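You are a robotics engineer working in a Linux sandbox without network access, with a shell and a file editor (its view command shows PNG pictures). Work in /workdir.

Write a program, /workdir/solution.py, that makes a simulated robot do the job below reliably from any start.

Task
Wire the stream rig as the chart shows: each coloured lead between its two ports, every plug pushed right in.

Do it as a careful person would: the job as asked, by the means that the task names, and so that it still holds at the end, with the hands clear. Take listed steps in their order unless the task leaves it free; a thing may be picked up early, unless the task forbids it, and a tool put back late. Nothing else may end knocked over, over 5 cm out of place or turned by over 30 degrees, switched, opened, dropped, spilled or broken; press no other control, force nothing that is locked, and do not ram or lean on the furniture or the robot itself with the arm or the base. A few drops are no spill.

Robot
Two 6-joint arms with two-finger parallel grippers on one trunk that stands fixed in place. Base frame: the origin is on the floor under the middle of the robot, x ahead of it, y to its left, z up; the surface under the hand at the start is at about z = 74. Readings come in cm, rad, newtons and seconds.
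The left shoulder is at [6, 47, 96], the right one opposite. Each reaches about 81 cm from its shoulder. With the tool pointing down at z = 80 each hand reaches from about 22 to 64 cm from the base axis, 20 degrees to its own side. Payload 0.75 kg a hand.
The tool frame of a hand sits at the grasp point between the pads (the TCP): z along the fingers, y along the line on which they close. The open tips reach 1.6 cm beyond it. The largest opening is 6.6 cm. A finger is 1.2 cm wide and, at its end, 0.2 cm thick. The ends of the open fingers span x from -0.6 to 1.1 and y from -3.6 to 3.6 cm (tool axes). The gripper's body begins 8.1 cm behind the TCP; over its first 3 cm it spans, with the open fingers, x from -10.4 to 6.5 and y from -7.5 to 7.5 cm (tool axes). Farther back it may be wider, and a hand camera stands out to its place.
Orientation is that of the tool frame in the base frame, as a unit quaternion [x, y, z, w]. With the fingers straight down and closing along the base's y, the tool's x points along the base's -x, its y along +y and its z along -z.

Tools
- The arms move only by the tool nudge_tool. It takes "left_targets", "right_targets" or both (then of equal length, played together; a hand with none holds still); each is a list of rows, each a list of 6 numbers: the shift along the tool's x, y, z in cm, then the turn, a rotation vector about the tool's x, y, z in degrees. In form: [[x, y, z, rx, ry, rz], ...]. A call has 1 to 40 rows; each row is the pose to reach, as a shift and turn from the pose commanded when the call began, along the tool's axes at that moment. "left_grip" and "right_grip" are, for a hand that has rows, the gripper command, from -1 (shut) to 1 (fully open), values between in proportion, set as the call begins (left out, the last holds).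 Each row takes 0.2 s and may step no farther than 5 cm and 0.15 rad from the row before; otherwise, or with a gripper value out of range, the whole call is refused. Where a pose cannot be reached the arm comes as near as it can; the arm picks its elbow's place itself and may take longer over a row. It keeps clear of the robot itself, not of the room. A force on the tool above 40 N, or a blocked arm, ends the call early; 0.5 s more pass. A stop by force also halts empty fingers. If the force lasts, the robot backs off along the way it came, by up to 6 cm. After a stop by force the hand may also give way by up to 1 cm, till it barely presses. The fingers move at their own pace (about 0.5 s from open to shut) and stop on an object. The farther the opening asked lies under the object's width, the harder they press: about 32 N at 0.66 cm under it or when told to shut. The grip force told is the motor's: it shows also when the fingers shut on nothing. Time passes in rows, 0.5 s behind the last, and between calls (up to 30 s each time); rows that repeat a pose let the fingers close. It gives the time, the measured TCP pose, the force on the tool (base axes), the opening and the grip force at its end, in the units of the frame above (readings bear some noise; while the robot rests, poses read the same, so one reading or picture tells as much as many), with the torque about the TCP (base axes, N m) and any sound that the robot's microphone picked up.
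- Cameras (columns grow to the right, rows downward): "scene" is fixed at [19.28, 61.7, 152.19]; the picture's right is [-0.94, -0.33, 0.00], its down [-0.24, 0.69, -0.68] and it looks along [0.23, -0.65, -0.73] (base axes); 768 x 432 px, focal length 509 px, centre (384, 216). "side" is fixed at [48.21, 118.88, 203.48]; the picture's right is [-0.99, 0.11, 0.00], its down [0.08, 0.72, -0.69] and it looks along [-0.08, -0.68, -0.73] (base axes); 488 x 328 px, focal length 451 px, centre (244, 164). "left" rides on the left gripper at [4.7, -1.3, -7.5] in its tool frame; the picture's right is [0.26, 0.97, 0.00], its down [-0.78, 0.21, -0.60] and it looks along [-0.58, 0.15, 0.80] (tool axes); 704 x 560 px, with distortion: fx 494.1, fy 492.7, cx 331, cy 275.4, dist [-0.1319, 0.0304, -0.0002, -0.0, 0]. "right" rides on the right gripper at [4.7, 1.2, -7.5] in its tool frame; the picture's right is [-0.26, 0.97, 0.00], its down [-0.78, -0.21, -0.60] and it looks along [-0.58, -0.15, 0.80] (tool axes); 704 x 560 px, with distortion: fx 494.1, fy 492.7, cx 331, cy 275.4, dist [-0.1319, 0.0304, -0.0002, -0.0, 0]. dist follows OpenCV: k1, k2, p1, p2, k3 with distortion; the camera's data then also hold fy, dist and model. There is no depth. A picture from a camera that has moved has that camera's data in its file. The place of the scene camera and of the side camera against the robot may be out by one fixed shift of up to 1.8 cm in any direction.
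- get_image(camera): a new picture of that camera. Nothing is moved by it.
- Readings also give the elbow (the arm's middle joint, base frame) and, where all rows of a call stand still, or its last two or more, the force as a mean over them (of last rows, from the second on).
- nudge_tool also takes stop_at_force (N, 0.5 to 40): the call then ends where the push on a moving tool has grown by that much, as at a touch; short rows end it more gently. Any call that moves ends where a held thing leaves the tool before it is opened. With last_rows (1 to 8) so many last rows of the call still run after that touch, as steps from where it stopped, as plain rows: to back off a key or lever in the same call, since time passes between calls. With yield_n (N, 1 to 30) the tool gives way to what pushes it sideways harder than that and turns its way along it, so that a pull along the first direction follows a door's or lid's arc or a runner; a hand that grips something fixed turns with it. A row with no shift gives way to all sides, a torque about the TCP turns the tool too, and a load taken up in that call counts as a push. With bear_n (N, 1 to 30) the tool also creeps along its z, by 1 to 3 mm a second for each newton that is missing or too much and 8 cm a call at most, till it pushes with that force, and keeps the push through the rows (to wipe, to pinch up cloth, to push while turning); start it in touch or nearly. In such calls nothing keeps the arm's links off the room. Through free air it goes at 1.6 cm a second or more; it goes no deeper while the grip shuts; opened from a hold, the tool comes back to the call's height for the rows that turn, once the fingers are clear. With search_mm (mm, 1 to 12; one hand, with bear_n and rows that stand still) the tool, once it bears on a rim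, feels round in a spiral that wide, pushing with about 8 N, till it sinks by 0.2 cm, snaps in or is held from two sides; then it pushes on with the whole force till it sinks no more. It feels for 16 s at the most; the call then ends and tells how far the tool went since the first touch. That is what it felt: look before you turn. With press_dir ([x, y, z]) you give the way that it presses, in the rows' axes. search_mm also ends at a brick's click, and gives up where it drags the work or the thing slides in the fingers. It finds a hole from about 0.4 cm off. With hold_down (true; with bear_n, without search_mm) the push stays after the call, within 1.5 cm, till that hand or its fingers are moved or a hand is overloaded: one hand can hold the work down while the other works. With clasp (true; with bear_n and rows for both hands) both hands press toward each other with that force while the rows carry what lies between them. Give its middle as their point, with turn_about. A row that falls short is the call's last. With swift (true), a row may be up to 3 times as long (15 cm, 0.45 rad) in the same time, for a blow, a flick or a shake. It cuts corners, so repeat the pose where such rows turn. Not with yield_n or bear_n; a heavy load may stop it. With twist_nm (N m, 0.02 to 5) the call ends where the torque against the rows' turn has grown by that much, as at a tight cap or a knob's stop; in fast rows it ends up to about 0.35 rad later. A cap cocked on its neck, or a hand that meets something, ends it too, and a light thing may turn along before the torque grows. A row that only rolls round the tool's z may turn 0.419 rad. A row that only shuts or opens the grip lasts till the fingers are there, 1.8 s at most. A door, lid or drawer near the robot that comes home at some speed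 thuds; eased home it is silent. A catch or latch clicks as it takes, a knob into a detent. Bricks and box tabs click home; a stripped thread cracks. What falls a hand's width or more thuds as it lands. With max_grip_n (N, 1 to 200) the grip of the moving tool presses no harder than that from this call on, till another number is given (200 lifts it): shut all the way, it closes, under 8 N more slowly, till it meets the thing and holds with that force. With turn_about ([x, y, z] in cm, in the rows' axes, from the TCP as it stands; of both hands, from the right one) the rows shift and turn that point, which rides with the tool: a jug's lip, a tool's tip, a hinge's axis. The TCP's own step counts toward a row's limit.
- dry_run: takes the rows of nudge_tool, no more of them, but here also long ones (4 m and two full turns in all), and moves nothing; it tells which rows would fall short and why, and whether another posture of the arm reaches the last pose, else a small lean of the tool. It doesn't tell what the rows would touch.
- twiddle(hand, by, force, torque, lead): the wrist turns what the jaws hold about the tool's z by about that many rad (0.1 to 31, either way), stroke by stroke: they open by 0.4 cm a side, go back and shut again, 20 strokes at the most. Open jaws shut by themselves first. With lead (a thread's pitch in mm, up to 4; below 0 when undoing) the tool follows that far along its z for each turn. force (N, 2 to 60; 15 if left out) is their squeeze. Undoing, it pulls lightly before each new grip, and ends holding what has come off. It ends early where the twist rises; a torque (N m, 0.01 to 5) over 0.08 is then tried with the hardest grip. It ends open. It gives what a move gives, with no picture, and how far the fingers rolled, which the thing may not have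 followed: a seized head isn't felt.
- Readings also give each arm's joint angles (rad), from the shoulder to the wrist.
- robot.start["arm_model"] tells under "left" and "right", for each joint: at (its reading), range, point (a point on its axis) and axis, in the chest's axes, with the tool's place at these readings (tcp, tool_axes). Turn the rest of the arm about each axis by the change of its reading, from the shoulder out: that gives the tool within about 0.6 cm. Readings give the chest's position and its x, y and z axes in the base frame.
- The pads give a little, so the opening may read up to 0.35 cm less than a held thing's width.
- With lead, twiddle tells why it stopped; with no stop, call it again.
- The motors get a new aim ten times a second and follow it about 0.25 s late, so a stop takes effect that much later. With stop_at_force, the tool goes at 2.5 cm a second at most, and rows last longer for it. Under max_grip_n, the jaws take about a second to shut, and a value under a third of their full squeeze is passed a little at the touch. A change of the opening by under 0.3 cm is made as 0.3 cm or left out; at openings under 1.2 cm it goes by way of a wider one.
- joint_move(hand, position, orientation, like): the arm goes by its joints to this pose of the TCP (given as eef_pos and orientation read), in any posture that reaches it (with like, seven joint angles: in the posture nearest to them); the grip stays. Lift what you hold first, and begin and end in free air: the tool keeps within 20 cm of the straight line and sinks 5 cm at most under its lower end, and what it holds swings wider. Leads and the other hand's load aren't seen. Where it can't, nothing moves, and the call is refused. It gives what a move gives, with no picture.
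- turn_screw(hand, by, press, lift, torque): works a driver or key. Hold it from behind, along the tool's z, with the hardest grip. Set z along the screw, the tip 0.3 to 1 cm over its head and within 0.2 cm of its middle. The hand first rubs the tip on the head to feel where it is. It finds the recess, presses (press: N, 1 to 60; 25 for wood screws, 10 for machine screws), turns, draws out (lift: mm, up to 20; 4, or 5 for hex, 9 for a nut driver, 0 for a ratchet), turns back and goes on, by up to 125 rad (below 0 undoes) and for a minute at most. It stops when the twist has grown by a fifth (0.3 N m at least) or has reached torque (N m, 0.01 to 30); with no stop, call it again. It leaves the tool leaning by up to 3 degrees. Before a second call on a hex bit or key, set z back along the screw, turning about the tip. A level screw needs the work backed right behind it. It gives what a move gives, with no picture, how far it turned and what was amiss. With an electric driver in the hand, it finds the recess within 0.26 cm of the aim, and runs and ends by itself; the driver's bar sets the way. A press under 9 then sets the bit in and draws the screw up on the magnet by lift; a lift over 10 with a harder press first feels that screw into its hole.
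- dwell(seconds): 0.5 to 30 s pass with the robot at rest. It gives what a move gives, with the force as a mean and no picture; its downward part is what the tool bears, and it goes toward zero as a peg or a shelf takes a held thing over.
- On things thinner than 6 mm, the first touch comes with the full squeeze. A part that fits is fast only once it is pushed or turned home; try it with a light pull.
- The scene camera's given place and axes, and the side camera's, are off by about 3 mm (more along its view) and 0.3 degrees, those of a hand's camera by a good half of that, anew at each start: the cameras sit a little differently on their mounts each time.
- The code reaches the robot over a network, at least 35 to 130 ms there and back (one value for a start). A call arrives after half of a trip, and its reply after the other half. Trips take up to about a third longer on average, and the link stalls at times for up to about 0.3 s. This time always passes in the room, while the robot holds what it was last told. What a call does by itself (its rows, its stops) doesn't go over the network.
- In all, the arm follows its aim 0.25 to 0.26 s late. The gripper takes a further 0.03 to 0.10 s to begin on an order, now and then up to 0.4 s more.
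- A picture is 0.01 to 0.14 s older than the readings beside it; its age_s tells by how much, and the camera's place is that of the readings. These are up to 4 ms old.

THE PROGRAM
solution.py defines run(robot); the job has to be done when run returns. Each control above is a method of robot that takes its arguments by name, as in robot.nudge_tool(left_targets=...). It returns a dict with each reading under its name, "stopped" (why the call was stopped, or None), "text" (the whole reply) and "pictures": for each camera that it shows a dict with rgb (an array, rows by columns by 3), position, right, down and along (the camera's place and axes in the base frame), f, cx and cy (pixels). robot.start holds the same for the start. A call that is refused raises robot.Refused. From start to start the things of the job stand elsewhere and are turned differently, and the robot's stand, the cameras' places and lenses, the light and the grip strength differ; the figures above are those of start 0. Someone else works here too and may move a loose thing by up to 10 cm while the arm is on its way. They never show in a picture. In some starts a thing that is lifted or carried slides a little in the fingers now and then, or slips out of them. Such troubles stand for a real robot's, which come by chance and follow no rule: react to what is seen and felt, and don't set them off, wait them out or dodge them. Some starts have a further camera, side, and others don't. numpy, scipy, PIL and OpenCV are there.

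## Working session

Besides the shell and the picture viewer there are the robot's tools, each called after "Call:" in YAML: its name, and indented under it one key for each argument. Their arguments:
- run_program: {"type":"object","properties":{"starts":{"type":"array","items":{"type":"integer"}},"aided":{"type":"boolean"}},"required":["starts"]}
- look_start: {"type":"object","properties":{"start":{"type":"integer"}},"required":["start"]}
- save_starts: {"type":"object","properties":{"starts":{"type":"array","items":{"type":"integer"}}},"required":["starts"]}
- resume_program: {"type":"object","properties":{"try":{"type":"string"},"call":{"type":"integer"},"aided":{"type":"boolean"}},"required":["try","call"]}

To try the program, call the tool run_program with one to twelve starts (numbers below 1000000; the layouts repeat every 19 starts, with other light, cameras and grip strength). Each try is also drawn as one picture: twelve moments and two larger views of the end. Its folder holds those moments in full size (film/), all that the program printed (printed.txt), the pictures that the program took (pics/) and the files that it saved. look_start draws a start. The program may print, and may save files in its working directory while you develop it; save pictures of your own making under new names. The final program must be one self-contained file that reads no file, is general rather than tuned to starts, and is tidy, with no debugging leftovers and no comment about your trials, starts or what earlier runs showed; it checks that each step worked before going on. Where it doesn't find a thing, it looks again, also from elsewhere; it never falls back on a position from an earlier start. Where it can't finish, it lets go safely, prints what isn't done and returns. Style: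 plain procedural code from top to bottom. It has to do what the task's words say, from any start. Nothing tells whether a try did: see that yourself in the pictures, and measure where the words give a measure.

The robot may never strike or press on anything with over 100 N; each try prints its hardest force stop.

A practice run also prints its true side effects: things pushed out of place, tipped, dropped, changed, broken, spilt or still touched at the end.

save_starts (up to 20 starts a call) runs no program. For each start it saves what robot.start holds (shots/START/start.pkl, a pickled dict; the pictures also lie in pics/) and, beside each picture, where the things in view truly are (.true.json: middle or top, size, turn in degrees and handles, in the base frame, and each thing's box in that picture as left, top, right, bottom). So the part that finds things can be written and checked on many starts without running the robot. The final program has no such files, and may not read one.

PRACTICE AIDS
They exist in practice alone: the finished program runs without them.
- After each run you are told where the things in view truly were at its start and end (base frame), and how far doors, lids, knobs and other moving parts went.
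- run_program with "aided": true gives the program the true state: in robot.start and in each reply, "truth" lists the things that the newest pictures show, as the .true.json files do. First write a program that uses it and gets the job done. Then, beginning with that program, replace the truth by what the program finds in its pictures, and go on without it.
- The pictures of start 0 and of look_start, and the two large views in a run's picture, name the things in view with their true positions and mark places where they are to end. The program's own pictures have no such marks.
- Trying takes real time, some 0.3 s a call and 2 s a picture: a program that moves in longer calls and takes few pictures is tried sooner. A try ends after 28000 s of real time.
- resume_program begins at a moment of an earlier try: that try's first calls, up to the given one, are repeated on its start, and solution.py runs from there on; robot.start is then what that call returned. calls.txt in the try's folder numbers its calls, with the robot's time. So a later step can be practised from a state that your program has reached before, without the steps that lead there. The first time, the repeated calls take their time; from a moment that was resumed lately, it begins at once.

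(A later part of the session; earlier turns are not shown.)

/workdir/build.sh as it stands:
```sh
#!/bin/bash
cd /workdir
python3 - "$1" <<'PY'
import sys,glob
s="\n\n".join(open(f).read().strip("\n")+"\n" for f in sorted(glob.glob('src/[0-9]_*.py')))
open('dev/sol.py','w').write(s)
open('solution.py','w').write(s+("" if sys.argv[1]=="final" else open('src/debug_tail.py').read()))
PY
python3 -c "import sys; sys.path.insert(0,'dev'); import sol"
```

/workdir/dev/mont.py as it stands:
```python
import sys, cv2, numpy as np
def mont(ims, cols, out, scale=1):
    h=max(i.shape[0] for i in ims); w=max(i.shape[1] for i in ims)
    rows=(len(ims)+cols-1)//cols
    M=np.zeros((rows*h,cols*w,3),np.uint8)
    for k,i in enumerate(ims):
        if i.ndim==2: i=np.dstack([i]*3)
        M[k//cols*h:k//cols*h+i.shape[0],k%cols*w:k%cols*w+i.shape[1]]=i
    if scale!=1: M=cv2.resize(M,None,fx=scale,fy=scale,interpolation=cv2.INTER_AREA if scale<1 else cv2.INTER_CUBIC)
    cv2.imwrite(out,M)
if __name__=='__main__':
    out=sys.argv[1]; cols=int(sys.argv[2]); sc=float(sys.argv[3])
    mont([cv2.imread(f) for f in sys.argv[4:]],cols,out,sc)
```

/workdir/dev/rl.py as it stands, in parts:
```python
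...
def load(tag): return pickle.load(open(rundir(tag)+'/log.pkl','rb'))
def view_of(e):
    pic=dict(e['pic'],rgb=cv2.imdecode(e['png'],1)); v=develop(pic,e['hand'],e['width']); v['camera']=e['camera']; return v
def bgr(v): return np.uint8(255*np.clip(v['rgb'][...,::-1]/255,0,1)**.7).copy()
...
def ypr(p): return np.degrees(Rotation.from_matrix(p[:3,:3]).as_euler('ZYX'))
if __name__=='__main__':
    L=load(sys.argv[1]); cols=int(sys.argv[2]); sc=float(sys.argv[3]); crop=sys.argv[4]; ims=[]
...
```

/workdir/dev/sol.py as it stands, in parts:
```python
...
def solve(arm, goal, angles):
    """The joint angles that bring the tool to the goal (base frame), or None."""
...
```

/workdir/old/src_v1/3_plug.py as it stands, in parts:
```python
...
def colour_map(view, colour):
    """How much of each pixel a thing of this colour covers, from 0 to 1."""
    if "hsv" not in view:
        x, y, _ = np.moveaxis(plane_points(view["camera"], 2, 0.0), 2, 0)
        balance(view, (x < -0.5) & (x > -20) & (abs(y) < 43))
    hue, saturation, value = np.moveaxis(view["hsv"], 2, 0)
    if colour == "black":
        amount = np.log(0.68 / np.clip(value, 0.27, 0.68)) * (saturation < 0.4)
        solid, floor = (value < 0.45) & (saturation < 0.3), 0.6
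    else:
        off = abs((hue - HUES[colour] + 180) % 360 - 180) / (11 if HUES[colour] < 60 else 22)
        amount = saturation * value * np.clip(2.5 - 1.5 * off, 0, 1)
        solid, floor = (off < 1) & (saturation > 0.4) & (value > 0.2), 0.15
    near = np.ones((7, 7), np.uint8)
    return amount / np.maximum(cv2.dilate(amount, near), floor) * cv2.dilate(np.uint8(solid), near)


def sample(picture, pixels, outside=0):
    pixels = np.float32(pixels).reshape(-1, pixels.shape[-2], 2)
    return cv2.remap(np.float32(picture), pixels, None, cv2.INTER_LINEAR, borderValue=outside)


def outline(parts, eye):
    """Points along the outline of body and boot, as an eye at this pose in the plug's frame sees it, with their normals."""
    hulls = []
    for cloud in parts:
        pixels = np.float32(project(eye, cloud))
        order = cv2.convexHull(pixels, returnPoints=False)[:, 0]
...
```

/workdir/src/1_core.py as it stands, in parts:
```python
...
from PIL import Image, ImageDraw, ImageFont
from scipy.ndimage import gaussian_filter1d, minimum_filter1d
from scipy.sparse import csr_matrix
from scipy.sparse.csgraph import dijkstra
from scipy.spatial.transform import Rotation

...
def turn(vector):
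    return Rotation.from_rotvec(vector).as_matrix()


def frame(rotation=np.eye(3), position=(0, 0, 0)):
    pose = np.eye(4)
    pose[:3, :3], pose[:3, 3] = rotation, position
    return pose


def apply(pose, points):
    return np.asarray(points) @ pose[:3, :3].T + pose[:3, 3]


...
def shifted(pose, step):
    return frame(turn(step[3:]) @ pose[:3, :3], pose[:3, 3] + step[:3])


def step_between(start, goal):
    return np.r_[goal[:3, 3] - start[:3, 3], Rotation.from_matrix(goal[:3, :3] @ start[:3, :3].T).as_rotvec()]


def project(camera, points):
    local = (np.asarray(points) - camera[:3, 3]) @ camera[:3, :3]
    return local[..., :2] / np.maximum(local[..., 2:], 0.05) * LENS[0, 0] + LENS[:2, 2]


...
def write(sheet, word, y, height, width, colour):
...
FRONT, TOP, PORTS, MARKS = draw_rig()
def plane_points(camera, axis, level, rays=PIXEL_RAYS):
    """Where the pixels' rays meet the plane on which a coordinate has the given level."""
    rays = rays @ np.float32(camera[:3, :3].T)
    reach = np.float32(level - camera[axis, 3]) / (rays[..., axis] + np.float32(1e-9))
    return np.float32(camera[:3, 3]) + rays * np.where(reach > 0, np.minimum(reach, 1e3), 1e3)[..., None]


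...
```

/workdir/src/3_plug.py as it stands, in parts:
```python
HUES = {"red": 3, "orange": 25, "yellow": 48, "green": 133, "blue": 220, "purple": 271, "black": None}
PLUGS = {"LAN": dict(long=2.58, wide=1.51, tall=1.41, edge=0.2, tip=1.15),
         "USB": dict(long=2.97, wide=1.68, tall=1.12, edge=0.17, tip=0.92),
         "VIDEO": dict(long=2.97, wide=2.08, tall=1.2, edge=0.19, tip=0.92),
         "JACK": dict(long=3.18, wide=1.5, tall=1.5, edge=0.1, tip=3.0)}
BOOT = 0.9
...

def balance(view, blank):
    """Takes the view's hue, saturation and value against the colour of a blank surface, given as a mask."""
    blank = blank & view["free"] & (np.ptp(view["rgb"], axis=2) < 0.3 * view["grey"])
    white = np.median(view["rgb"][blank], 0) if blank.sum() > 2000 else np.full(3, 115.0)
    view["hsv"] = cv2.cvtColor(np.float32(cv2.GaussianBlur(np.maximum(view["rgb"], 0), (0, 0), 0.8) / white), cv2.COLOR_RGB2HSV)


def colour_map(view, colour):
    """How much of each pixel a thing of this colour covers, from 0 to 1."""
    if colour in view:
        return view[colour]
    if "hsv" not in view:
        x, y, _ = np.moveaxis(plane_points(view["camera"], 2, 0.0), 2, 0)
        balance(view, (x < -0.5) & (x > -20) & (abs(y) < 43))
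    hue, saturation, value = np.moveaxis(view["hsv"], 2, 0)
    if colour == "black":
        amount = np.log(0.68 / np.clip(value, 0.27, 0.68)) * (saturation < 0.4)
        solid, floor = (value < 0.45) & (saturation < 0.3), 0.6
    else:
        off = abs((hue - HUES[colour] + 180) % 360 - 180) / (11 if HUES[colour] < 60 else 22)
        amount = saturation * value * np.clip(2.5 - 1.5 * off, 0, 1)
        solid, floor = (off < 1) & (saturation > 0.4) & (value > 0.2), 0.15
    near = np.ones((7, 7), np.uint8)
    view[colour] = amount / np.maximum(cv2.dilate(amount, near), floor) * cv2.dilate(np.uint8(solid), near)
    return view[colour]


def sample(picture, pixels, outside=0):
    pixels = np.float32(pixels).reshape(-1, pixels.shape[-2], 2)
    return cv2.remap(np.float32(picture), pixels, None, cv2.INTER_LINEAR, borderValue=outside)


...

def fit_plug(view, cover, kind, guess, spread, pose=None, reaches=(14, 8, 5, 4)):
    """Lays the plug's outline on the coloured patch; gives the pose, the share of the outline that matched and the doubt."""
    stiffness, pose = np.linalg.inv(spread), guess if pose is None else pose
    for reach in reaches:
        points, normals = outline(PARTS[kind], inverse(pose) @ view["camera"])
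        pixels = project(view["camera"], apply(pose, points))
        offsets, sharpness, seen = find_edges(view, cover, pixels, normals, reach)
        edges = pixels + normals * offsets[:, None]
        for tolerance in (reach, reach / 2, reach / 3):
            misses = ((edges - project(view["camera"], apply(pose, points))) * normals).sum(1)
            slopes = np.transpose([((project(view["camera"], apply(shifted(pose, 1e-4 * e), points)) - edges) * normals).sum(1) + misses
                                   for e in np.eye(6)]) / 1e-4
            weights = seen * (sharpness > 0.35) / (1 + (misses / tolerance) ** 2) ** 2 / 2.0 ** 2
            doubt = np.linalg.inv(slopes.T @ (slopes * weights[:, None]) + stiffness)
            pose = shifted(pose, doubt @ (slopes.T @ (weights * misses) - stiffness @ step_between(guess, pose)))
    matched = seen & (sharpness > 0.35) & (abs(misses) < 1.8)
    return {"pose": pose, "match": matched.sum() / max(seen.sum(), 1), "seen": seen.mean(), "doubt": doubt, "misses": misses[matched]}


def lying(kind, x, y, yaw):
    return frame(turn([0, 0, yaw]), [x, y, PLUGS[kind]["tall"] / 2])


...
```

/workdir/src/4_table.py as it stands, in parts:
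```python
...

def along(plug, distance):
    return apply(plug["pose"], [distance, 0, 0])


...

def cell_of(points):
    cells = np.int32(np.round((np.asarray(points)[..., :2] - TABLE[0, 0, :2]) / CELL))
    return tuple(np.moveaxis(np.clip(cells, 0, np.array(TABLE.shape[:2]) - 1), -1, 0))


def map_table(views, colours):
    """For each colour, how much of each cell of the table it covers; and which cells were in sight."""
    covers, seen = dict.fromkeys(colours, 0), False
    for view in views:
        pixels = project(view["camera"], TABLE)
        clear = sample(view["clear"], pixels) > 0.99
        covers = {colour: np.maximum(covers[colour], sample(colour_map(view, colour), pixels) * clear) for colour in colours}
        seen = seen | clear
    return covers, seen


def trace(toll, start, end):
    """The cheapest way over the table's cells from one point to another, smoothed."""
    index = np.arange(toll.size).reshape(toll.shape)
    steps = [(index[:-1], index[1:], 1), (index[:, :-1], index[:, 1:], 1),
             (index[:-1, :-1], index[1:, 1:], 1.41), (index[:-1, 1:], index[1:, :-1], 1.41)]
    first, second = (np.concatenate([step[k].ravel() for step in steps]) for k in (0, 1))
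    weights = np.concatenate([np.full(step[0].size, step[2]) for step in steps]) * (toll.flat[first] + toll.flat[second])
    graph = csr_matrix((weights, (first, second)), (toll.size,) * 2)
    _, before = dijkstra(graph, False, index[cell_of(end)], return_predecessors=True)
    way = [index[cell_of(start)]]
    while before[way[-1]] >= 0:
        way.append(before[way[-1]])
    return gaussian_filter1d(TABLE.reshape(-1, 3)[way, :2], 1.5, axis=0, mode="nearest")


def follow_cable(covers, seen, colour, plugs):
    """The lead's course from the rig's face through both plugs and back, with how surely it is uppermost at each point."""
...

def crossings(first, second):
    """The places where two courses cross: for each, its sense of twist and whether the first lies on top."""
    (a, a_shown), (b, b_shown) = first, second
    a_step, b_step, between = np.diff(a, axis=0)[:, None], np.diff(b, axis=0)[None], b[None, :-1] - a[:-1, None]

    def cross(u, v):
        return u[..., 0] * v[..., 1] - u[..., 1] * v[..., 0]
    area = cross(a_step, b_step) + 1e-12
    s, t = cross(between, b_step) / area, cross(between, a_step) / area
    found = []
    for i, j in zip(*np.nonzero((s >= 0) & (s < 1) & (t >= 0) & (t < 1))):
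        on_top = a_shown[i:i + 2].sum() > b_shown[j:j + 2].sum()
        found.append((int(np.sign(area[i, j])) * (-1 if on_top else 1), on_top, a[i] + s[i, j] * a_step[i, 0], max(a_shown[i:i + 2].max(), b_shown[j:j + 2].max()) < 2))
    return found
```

View /workdir/view/a.png

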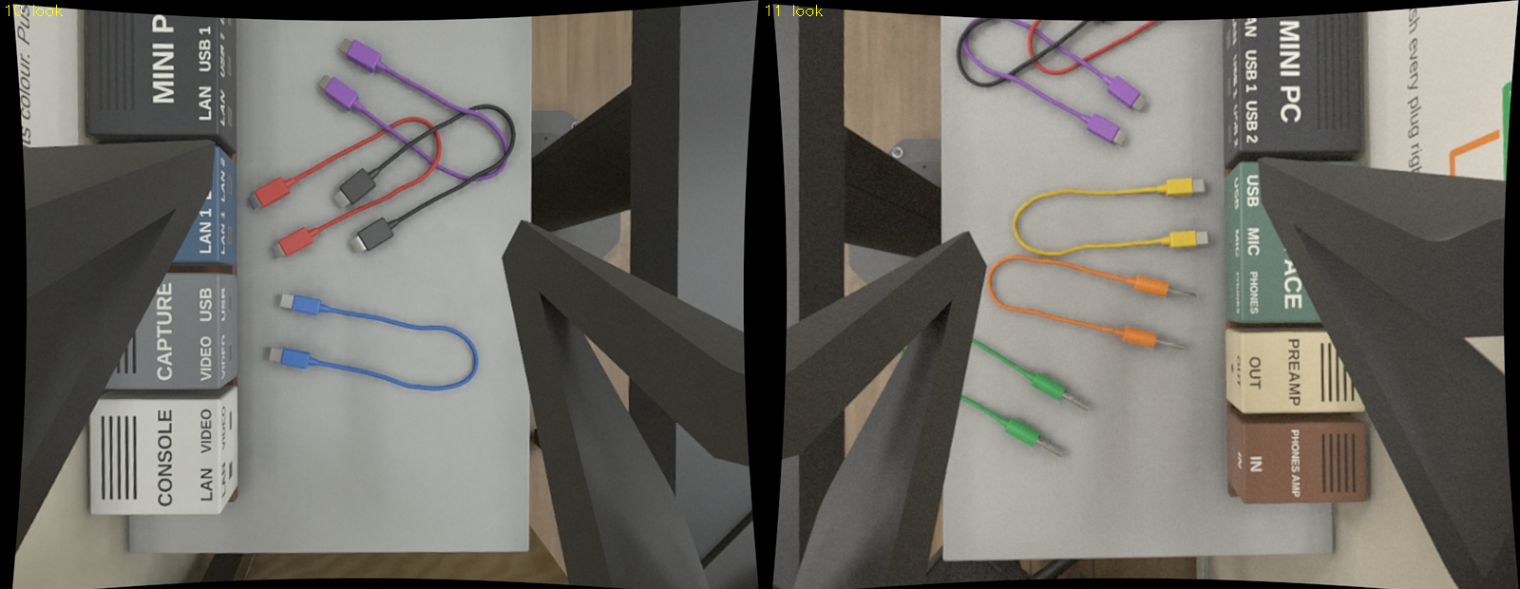

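```bash
cd /workdir; python3 - <<'E'
p='/workdir/src/3_plug.py'; s=open(p).read()
s=s.replace('''def colour_map(view, colour):
    """How much of each pixel a thing of this colour covers, from 0 to 1."""
    if colour in view:
        return view[colour]
    if "hsv" not in view:
        x, y, _ = np.moveaxis(plane_points(view["camera"], 2, 0.0), 2, 0)
        balance(view, (x < -0.5) & (x > -20) & (abs(y) < 43))
    hue, saturation, value = np.moveaxis(view["hsv"], 2, 0)
''','''def colour_map(hsv, colour):
    """How much of each pixel a thing of this colour covers, from 0 to 1."""
    hue, saturation, value = hsv
''')
s=s.replace('''    view[colour] = amount / np.maximum(cv2.dilate(amount, near), floor) * cv2.dilate(np.uint8(solid), near)
    return view[colour]''','''    return amount / np.maximum(cv2.dilate(amount, near), floor) * cv2.dilate(np.uint8(solid), near)


def tint(view, blank=None):
    """Adds a map for each lead's colour to the view, taken against a blank surface (the table, if no mask is given)."""
    if blank is None:
        x, y, _ = np.moveaxis(plane_points(view["camera"], 2, 0.0), 2, 0)
        blank = (x < -0.5) & (x > -20) & (abs(y) < 43)
    blank = blank & view["free"] & (np.ptp(view["rgb"], axis=2) < 0.3 * view["grey"])
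    white = np.median(view["rgb"][blank], 0) if blank.sum() > 2000 else np.full(3, 115.0)
    hsv = cv2.split(cv2.cvtColor(np.float32(cv2.GaussianBlur(np.maximum(view["rgb"], 0), (0, 0), 0.8) / white), cv2.COLOR_RGB2HSV))
    covers = {colour: colour_map(hsv, colour) for colour in HUES}
    return view | covers | {"leads": np.max(list(covers.values()), 0)}''')
a=s.index('def balance'); b=s.index('def colour_map'); s=s[:a]+s[b:]
s=s.replace('''def fit_plug(view, cover, kind, guess, spread, pose=None, reaches=(14, 8, 5, 4)):''','''def fit_plug(view, colour, kind, guess, spread, reaches=(14, 8, 5, 4)):''')
s=s.replace('''    stiffness, pose = np.linalg.inv(spread), guess if pose is None else pose
''','''    stiffness, pose, cover = np.linalg.inv(spread), guess, view[colour]
''')
s=s.replace('''    return {"pose": pose, "match": matched.sum() / max(seen.sum(), 1), "seen": seen.mean(), "doubt": doubt, "misses": misses[matched]}''',
'''    rim = pixels - 1.5 * normals
    seen &= matched | (sample(view["leads"], rim)[0] < sample(cover, rim)[0] + 0.5)
    return {"colour": colour, "kind": kind, "pose": pose, "match": matched.sum() / max(seen.sum(), 1), "seen": seen.mean()}''')
s=s.replace('''            doubt = np.linalg.inv(slopes.T @ (slopes * weights[:, None]) + stiffness)
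            pose = shifted(pose, doubt @ (slopes.T @ (weights * misses) - stiffness @ step_between(guess, pose)))''',
'''            pull = slopes.T @ (weights * misses) - stiffness @ step_between(guess, pose)
            pose = shifted(pose, np.linalg.solve(slopes.T @ (slopes * weights[:, None]) + stiffness, pull))''')
s=s.replace('''            misses = ((edges - project(view["camera"], apply(pose, points))) * normals).sum(1)
            slopes = np.transpose([((project(view["camera"], apply(shifted(pose, 1e-4 * e), points)) - edges) * normals).sum(1) + misses
                                   for e in np.eye(6)]) / 1e-4
''','''            spots = apply(pose, points)
            now = project(view["camera"], spots)
            misses = ((edges - now) * normals).sum(1)
            outward = ((project(view["camera"], spots + 1e-4 * np.eye(3)[:, None]) - now) * normals).sum(2).T / 1e-4
            slopes = np.c_[outward, np.cross(spots - pose[:3, 3], outward)]
''')
a=s.index('def lying(')
s=s[:a]+'''def lying(kind, x, y, yaw, on_edge=False):
    return frame(turn([0, 0, yaw]) @ turn([on_edge * np.pi / 2, 0, 0]), [x, y, PLUGS[kind]["wide" if on_edge else "tall"] / 2])


def along(plug, distance):
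    return apply(plug["pose"], [distance, 0, 0])


def middle(plug):
    return along(plug, -PLUGS[plug["kind"]]["long"] / 2)


def tail(plug):
    return along(plug, -PLUGS[plug["kind"]]["long"] - BOOT)


def fit_lying(view, colour, kind, x, y, yaw, on_edge=False):
    """Fits a plug that lies about this middle; its worth also counts a cable behind it and none before it."""
    half, axes = PLUGS[kind]["long"] / 2, np.kron(np.eye(2), turn([0, 0, yaw]))
    guess = lying(kind, x + half * np.cos(yaw), y + half * np.sin(yaw), yaw, on_edge)
    near = np.linalg.norm(guess[:3, 3] - view["camera"][:3, 3]) < 30
    fit = fit_plug(view, colour, kind, guess, axes @ np.diag([1.0, 1.0, 0.1, 0.05, 0.05, 0.3]) ** 2 @ axes.T, (14, 8, 5, 4) if near else (7, 4, 4))
    spots = [along(fit, distance) for distance in np.r_[0.5, 0.7, 0.9, -2 * half - np.array([0.5, 0.8, 1.1]), -half + np.array([-1, 0, 1])]]
    before, behind, body = sample(view[colour], project(view["camera"], spots)).reshape(3, 3).mean(1)
    return fit | {"worth": fit["match"] * min(1, fit["seen"] / 0.7) + 0.2 * (behind - before + body - 2) - 0.08 * on_edge}


def find_plugs(view, colour, kind):
    """The patches of this colour in the view that may be plugs lying on the table."""
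    size = PLUGS[kind]
    x, y = np.meshgrid(np.arange(-34, 3, 0.2), np.arange(-52, 52, 0.2), indexing="ij")
    pixels = project(view["camera"], np.dstack([x, y, np.full(x.shape, size["tall"] / 2)]))
    top = sample(cv2.blur(view[colour] * view["clear"], (2, 2)), pixels) * (x < 0)
    rows, columns = np.nonzero(cv2.blur(top, (7, 7)) > 0.5)
    if not len(rows):
        return []
    area = np.s_[max(0, rows.min() - 25):rows.max() + 25, max(0, columns.min() - 25):columns.max() + 25]
    x, y, top = x[area], y[area], top[area]
    u, v = np.meshgrid(*[np.arange(-20, 21) * 0.2] * 2, indexing="ij")
    yaws, scores = np.arange(24) * np.pi / 12, []
    for yaw in yaws:
        ahead, across = u * np.cos(yaw) + v * np.sin(yaw), abs(v * np.cos(yaw) - u * np.sin(yaw))
        beyond = np.maximum(abs(ahead) - size["long"] / 2, across - size["wide"] / 2)
        rear = (ahead < 0) & (ahead > -size["long"] / 2 - 1.8)
        body, boot, around = beyond < 0, rear & (across < 0.3) & (beyond > 0), (beyond > 0.3) & (beyond < 1) & ~(rear & (across < 0.6))
        kernel = 0.8 * body / body.sum() + 0.2 * boot / boot.sum() - around / around.sum()
        scores.append(cv2.filter2D(top, -1, np.float32(kernel), borderType=cv2.BORDER_CONSTANT))
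    best, found = np.max(scores, 0), []
    for _ in range(5):
        spot = np.unravel_index(best.argmax(), best.shape)
        if best[spot] < 0.5:
            break
        yaw, fits = yaws[np.argmax([score[spot] for score in scores])], []
        for flip, on_edge in ((0, False), (np.pi, False), (0, True), (np.pi, True))[:2 if kind == "JACK" else 4]:
            if all(fit["worth"] < 0.88 for fit in fits):
                fits.append(fit_lying(view, colour, kind, x[spot], y[spot], yaw + flip, on_edge))
        found.append(max(fits, key=lambda fit: fit["worth"]))
        best[np.hypot(x - x[spot], y - y[spot]) < 1.9] = 0
    return found


def best_plugs(fits, count):
    kept = []
    for fit in sorted(fits, key=lambda fit: -fit["worth"]):
        if fit["worth"] > 0.5 and all(np.linalg.norm((middle(fit) - middle(other))[:2]) > 1.3 for other in kept):
            kept.append(fit)
    return kept[:count]
'''
open(p,'w').write(s)
p='/workdir/src/4_table.py'; s=open(p).read()
a=s.index('def along'); b=s.index('def cell_of'); s=s[:a]+s[b:]
s=s.replace("sample(colour_map(view, colour), pixels)","sample(view[colour], pixels)")
open(p,'w').write(s)
E
./build.sh dbg
cat > dev/t_tab.py <<'E'
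from rl import *
import time,os,itertools
WIR='blue black black red blue yellow yellow red purple purple green orange green orange'.split()
BGR=dict(blue=(255,120,0),black=(0,0,0),red=(0,0,255),yellow=(0,255,255),purple=(255,0,200),green=(0,200,0),orange=(0,140,255))
def picture(views,res=.115):
    X,Y=np.meshgrid(np.arange(2,-30,-res),np.arange(46,-46,-res),indexing='ij'); P=np.dstack([X,Y,X*0+.45]); out=np.zeros(X.shape+(3,),np.float32); best=np.zeros(X.shape)
    for v in views:
        px=np.float32(project(v['camera'],P)); ray=P-v['camera'][:3,3]
        q=(sample(v['free'],px)>.99)*abs(ray[...,2])/np.linalg.norm(ray,axis=2)*((ray@v['camera'][:3,2])>1)
        im=cv2.remap(v['rgb'],px,None,cv2.INTER_LINEAR); im=im*150/np.percentile(im[q>0],70); m=q>best; out[m]=im[m]; best[m]=q[m]
    return np.uint8(np.clip(out[...,::-1],0,255)).copy(), lambda p:(int((46-p[1])/res),int((2-p[0])/res))
if __name__=='__main__':
  ims=[]
  for s in sys.argv[1:]:
    new=glob.glob(f'/workdir/runs/018_start{s}')
    L=load(f'01[678]_start{s}'); views=[tint(view_of(L[k])) for k in ([10,11] if new else [2,4,6,8,12,15])]
    t=time.time(); covers,seen=map_table(views,HUES); im,px=picture(views); courses={}; txt=''
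    for c in HUES:
        kind=PORTS[WIR.index(c)]['kind']; fits=[f for v in views for f in find_plugs(v,c,kind)]; ps=best_plugs(fits,3)
        txt+=f" {c[:3]} "+','.join('%.2f%s'%(p['worth'],'E'*int(abs(p['pose'][2,2])<.5)) for p in ps); ps=sorted(ps[:2],key=lambda p:-middle(p)[1])
        if len(ps)<2: continue
        courses[c]=follow_cable(covers,seen,c,ps); txt+='/%.0f'%np.linalg.norm(np.diff(courses[c][0][2:-2],axis=0),axis=1).sum()
        cv2.polylines(im,[np.int32([px(p) for p in courses[c][0][1:-1]])],False,(255,255,255),1)
    links=''
    for a,b in itertools.combinations(courses,2):
        cs=crossings(courses[a],courses[b])
        for sg,top,at,real in cs:
            if real: cv2.circle(im,px(at),8,BGR[a if top else b],2)
        if any(c[3] for c in cs) or sum(c[0] for c in cs): links+=f" {a[:3]}-{b[:3]}:{sum(c[0] for c in cs)}"
    print(s,'%.1fs'%(time.time()-t),txt,'|',links); cv2.putText(im,s,(3,20),0,.7,(0,255,255),2); ims.append(im)
  mont(ims,2,'/workdir/view/a.png',1)
E
cd dev; python3 t_tab.py 0 2 4 9 1 5 6 12 13 18
```

```text
0 1.1s  red 0.99,0.99/32 ora 0.98,0.97,0.57/29 yel 0.99,0.98/32 gre 0.98,0.98/15 blu 0.99,0.99/33 pur 0.99,0.98/31 bla 0.85 |  red-pur:2
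2 1.1s  red 0.99,0.99/32 ora 0.98,0.97,0.66/29 yel 0.99,0.98/32 gre 0.98,0.98/28 blu 0.99,0.99/33 pur 0.99,0.97/32 bla 0.85,0.80/31 |  yel-pur:-2
4 1.1s  red 0.98,0.95/28 ora 0.99,0.97,0.63/30 yel 0.99,0.99/32 gre 0.98,0.98/25 blu 0.99,0.99/10 pur 0.99,0.99/32 bla 0.93,0.92/31 |  red-blu:-1 yel-pur:1
9 1.0s  red 0.99,0.98/31 ora 0.98,0.98,0.51/28 yel 0.99,0.99/32 gre 0.98,0.98/24 blu 0.99,0.98/33 pur 0.99,0.99/7 bla 0.92,0.76/31 | 
1 2.1s  red 0.99,0.99/32 ora 0.98,0.98,0.50/4 yel 0.99,0.99,0.71/6 gre 0.99,0.98/29 blu 0.99,0.98/33 pur 0.99,0.99/32 bla 0.96,0.96,0.52/5 | 
5 2.1s  red 0.99,0.99/32 ora 0.99,0.98/26 yel 0.98,0.98/32 gre 0.99,0.99,0.51/25 blu 0.98,0.98/33 pur 0.98,0.97/32 bla 0.87,0.83/15 | 
6 2.1s  red 0.99,0.98/32 ora 0.98,0.98,0.51/30 yel 1.00,0.99,0.50/32 gre 0.99,0.99/29 blu 0.99,0.99/33 pur 0.98,0.74/32 bla 0.54,0.54/16 |  red-blu:1 yel-pur:0
12 1.8s  red 0.99,0.99/31 ora 0.98,0.97,0.51/30 yel 0.98,0.98,0.54/32 gre 0.99,0.99/16 blu 0.99,0.99/33 pur 0.99,0.99/7 bla 0.92,0.86,0.51E/8 |  ora-gre:-1
13 2.0s  red 0.99,0.99/31 ora 0.99,0.99,0.79/29 yel 0.98,0.98/32 gre 0.99,0.99/29 blu 0.98,0.98/33 pur 0.99,0.52/32 bla 0.87,0.70/31 |  yel-pur:0
18 2.1s  red 1.00,0.99/32 ora 0.97,0.96/30 yel 0.99,0.99,0.51/32 gre 0.99,0.99/29 blu 0.99,0.99/33 pur 0.99,0.98/32 bla 0.96,0.94/5 | 
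```

View /workdir/view/a.png

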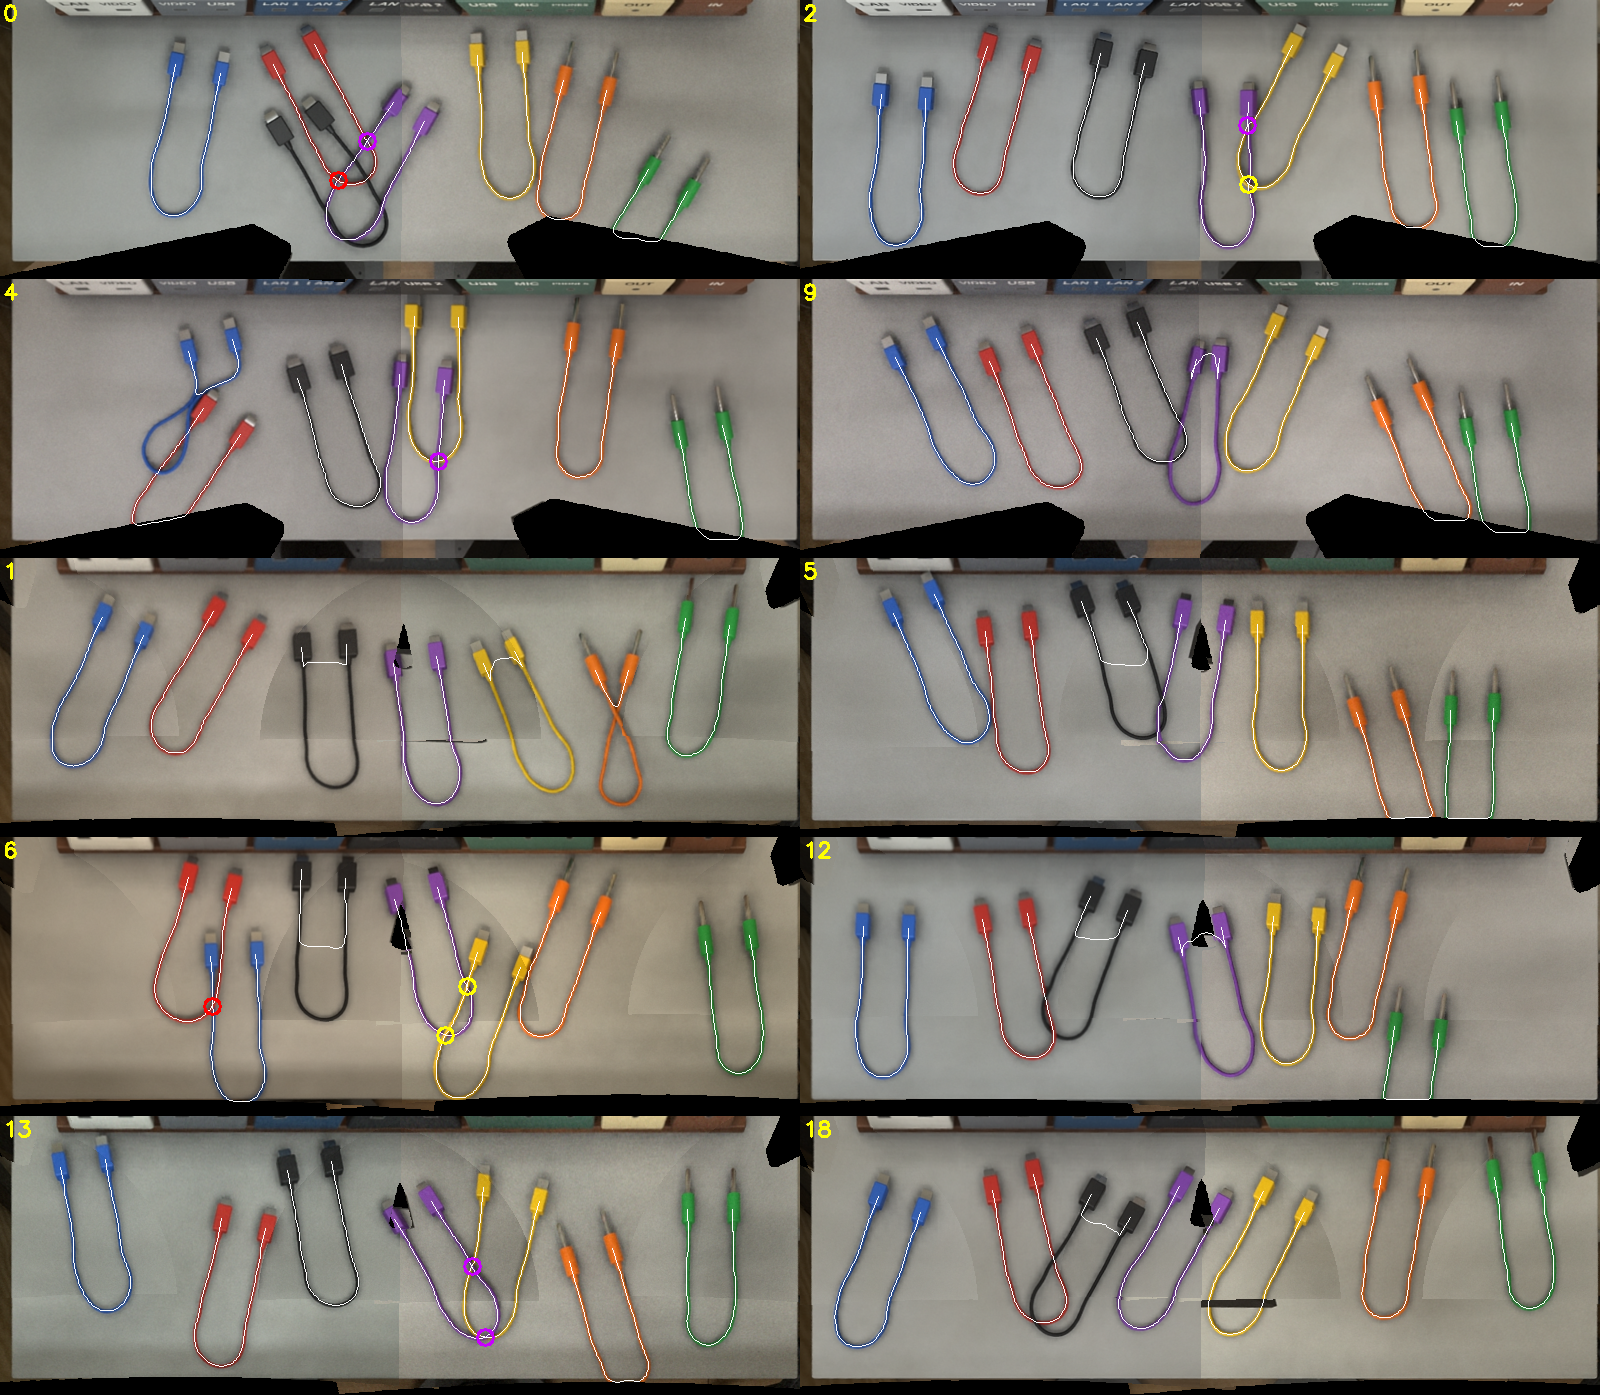

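```bash
cd /workdir/dev; cat > t_blk.py <<'E'
from rl import *
ims=[]
for s,k,c in (('018_start0',10,(250,80,560,290)),('018_start9',10,(230,70,540,280)),('018_start2',10,(230,90,540,300)),('016_start6',15,(60,60,370,270)),('017_start18',15,(60,60,370,270))):
    v=tint(view_of(load(s)[k])); a,b,c,d=c
    ims+= [bgr(v)[b:d,a:c].copy(), np.uint8(255*np.dstack([v['black']]*3))[b:d,a:c].copy()]
    g=v['grey'][b:d,a:c]; m=v['black'][b:d,a:c]>.8; print(s,np.percentile(g[m],[5,25,50,75,95])/np.median(g))
mont(ims,4,'/workdir/view/a.png',1.25)
E
python3 t_blk.py
```

```text
018_start0 [0.22 0.23 0.24 0.29 0.37]
018_start9 [0.22 0.28 0.34 0.39 0.41]
018_start2 [0.2  0.22 0.27 0.34 0.39]
016_start6 [0.21 0.23 0.27 0.33 0.34]
017_start18 [0.18 0.24 0.27 0.3  0.32]
```

View /workdir/view/a.png

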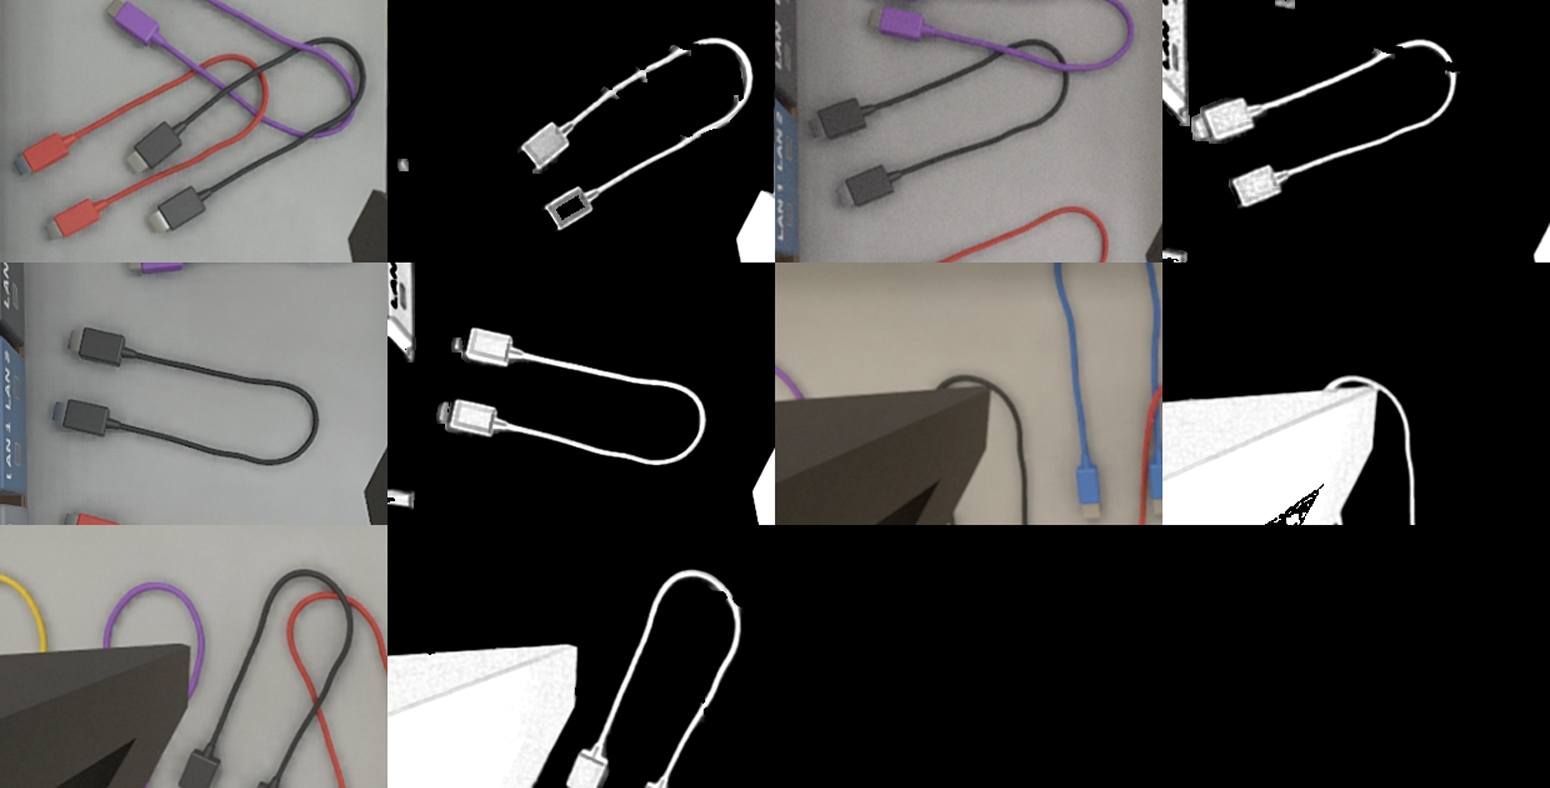

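```bash
cd /workdir; python3 - <<'E'
p='/workdir/src/1_core.py'; s=open(p).read()
s=s.replace("from scipy.ndimage import gaussian_filter1d, minimum_filter1d\nfrom scipy.sparse import csr_matrix\nfrom scipy.sparse.csgraph import dijkstra\n","")
open(p,'w').write(s)
p='/workdir/src/3_plug.py'; s=open(p).read()
s=s.replace("solid, floor = (value < 0.45) & (saturation < 0.3), 0.6","solid, floor = (value < 0.56) & (saturation < 0.3), 0.55")
s=s.replace('''top = sample(cv2.blur(view[colour] * view["clear"], (2, 2)), pixels) * (x < 0)''','''top = sample(np.clip(2 * view[colour] - 0.2, 0, 1) * view["clear"], pixels) * (x < 0)''')
open(p,'w').write(s)
p='/workdir/src/4_table.py'; s=open(p).read()
s=s.replace('clear = sample(view["clear"], pixels) > 0.99','clear = sample(view["free"], pixels) > 0.99')
a=s.index('def trace'); b=s.index('def crossings')
s=s[:a]+'''def heading(pose):
    return np.arctan2(pose[1, 0], pose[0, 0])


def trace(toll, start, course, end):
    """The smooth line of about a lead's length from the start to the end that costs least toll, in steps of 0.5 cm."""
    bends = np.array([0, -0.07, 0.07, -0.2, 0.2, -0.42, 0.42])
    lines, courses, costs, best = start[None, None], np.array([course]), np.zeros(1), (np.inf, None)
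    for count in range(1, 72):
        parents, courses = np.repeat(np.arange(len(costs)), len(bends)), (courses[:, None] + bends).ravel()
        points = lines[parents, -1] + 0.5 * np.c_[np.cos(courses), np.sin(courses)]
        costs = (costs[:, None] + 2 * bends ** 2).ravel() + toll[cell_of(points)]
        left = np.linalg.norm(end - points, axis=1)
        veer = abs((np.arctan2(*(end - points).T[::-1]) - courses + np.pi) % (2 * np.pi) - np.pi)
        order = np.argsort(costs + np.maximum(0, left + veer * np.minimum(left / 4, 2) - (33 - count / 2)))
        keys = np.int64(np.c_[points / 0.25, courses / 0.2] + 500) @ [1, 1000, 1000000]
        keep = order[np.sort(np.unique(keys[order], return_index=True)[1])[:700]]
        lines, courses, costs = np.concatenate([lines[parents[keep]], points[keep, None]], 1), courses[keep], costs[keep]
        totals = costs + 4 * left[keep] + 0.5 * max(0, 54 - count)
        if totals.min() < best[0]:
            best = (totals.min(), lines[totals.argmin()])
    return best[1]


def follow_cable(covers, seen, plugs):
    """A lead's line from the rig's face through both plugs and back, and how surely it is uppermost at each point."""
    own, anything = covers[plugs[0]["colour"]], np.max(list(covers.values()), 0)
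    toll = np.where(seen, 0.6 * (1 - own) + 1.4 * (1 - anything), 0.4)
    cable = trace(toll, plugs[0]["root"], heading(plugs[0]["pose"]) + np.pi, plugs[1]["root"])
    cable = np.transpose([np.interp(np.arange(0, len(cable) - 1, 0.4), np.arange(len(cable)), column) for column in cable.T])
    ends = [np.array([(1, middle(plug)[1]), middle(plug)[:2]]) for plug in plugs]
    return np.vstack([ends[0], cable, ends[1][::-1]]), np.r_[9, 1, np.where(seen, own, 0.5)[cell_of(cable)], 1, 9]


def crossings(first, second):
    """For each place where two leads' lines cross: its sense, whether the first lies on top, and whether both are cables there."""
    (a, a_shown), (b, b_shown) = first, second
    a_step, b_step, between = np.diff(a, axis=0)[:, None], np.diff(b, axis=0)[None], b[None, :-1] - a[:-1, None]
    area, on_a, on_b = (u[..., 0] * v[..., 1] - u[..., 1] * v[..., 0] + 1e-12 for u, v in ((a_step, b_step), (between, b_step), (between, a_step)))
    found = []
    for i, j in zip(*np.nonzero((abs(on_a / area - 0.5) < 0.5) & (abs(on_b / area - 0.5) < 0.5))):
        shown = a_shown[i:i + 2].sum(), b_shown[j:j + 2].sum()
        found.append((np.sign(area[i, j] * (shown[1] - shown[0] + 1e-9)), shown[0] > shown[1], max(shown) < 9, a[i] + on_a[i, j] / area[i, j] * a_step[i, 0]))
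    return found
'''
open(p,'w').write(s)
p='/workdir/dev/t_tab.py'; s=open(p).read()
s=s.replace("follow_cable(covers,seen,c,ps)","follow_cable(covers,seen,[p|{'root':tail(p)[:2]} for p in ps])").replace("for sg,top,at,real in cs","for sg,top,real,at in cs").replace("any(c[3] for c in cs)","any(c[2] for c in cs)")
open(p,'w').write(s)
E
./build.sh dbg; cd dev; python3 t_tab.py 0 2 4 9 1 5 6 12 13 18
```

```text
0 1.2s  red 0.99,0.99/32 ora 0.98,0.97,0.57/30 yel 0.99,0.98/32 gre 0.98,0.98/31 blu 0.99,0.99/33 pur 0.99,0.98/31 bla 0.85,0.84/31 |  red-pur:2.0 red-bla:-1.0 pur-bla:0.0
2 1.1s  red 0.99,0.99/31 ora 0.98,0.97,0.66/29 yel 0.99,0.98/32 gre 0.98,0.98/28 blu 0.99,0.99/33 pur 0.99,0.97/32 bla 0.84,0.79/31 |  yel-pur:-2.0
4 1.3s  red 0.98,0.95/29 ora 0.99,0.97,0.62/29 yel 0.99,0.99/32 gre 0.98,0.98/27 blu 0.99,0.99/33 pur 0.99,0.99/32 bla 0.94,0.92/31 |  red-blu:-1.0 yel-pur:1.0
9 1.2s  red 0.99,0.98/32 ora 0.98,0.98/28 yel 0.99,0.99/32 gre 0.98,0.98/24 blu 0.99,0.98/33 pur 0.99,0.99/32 bla 0.84,0.72/31 |  pur-bla:0.0
1 2.3s  red 0.99,0.99/32 ora 0.98,0.98,0.68/30 yel 0.99,0.99,0.71/32 gre 0.99,0.98/29 blu 0.99,0.98/33 pur 0.99,0.99/32 bla 0.96,0.95,0.52/31 | 
5 2.3s  red 0.99,0.99/32 ora 0.99,0.98,0.53/27 yel 0.98,0.98/32 gre 0.99,0.99,0.51/27 blu 0.98,0.98/33 pur 0.98,0.97/32 bla 0.87,0.83/31 |  pur-bla:-2.0
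6 2.4s  red 0.99,0.98/31 ora 0.98,0.98,0.51/30 yel 1.00,0.99,0.56/32 gre 0.99,0.99/29 blu 0.99,0.99/33 pur 0.98,0.74/32 bla 0.55,0.52/32 |  red-blu:1.0 yel-pur:0.0
12 2.2s  red 0.99,0.99/31 ora 0.98,0.97/30 yel 0.98,0.98,0.59/32 gre 0.99,0.98/31 blu 0.99,0.99/33 pur 0.99,0.99/32 bla 0.86,0.85,0.51E/31 |  red-bla:2.0 ora-gre:-1.0
13 2.4s  red 0.99,0.99/31 ora 0.99,0.99,0.79/30 yel 0.98,0.98/32 gre 0.99,0.99/29 blu 0.98,0.98/33 pur 0.99,0.83/32 bla 0.86,0.70/31 |  yel-pur:0.0
18 2.5s  red 1.00,0.99/32 ora 0.97,0.96/30 yel 0.99,0.99,0.51/32 gre 0.99,0.99/29 blu 0.99,0.99/33 pur 0.99,0.98/32 bla 0.96,0.93/31 |  red-bla:0.0
```

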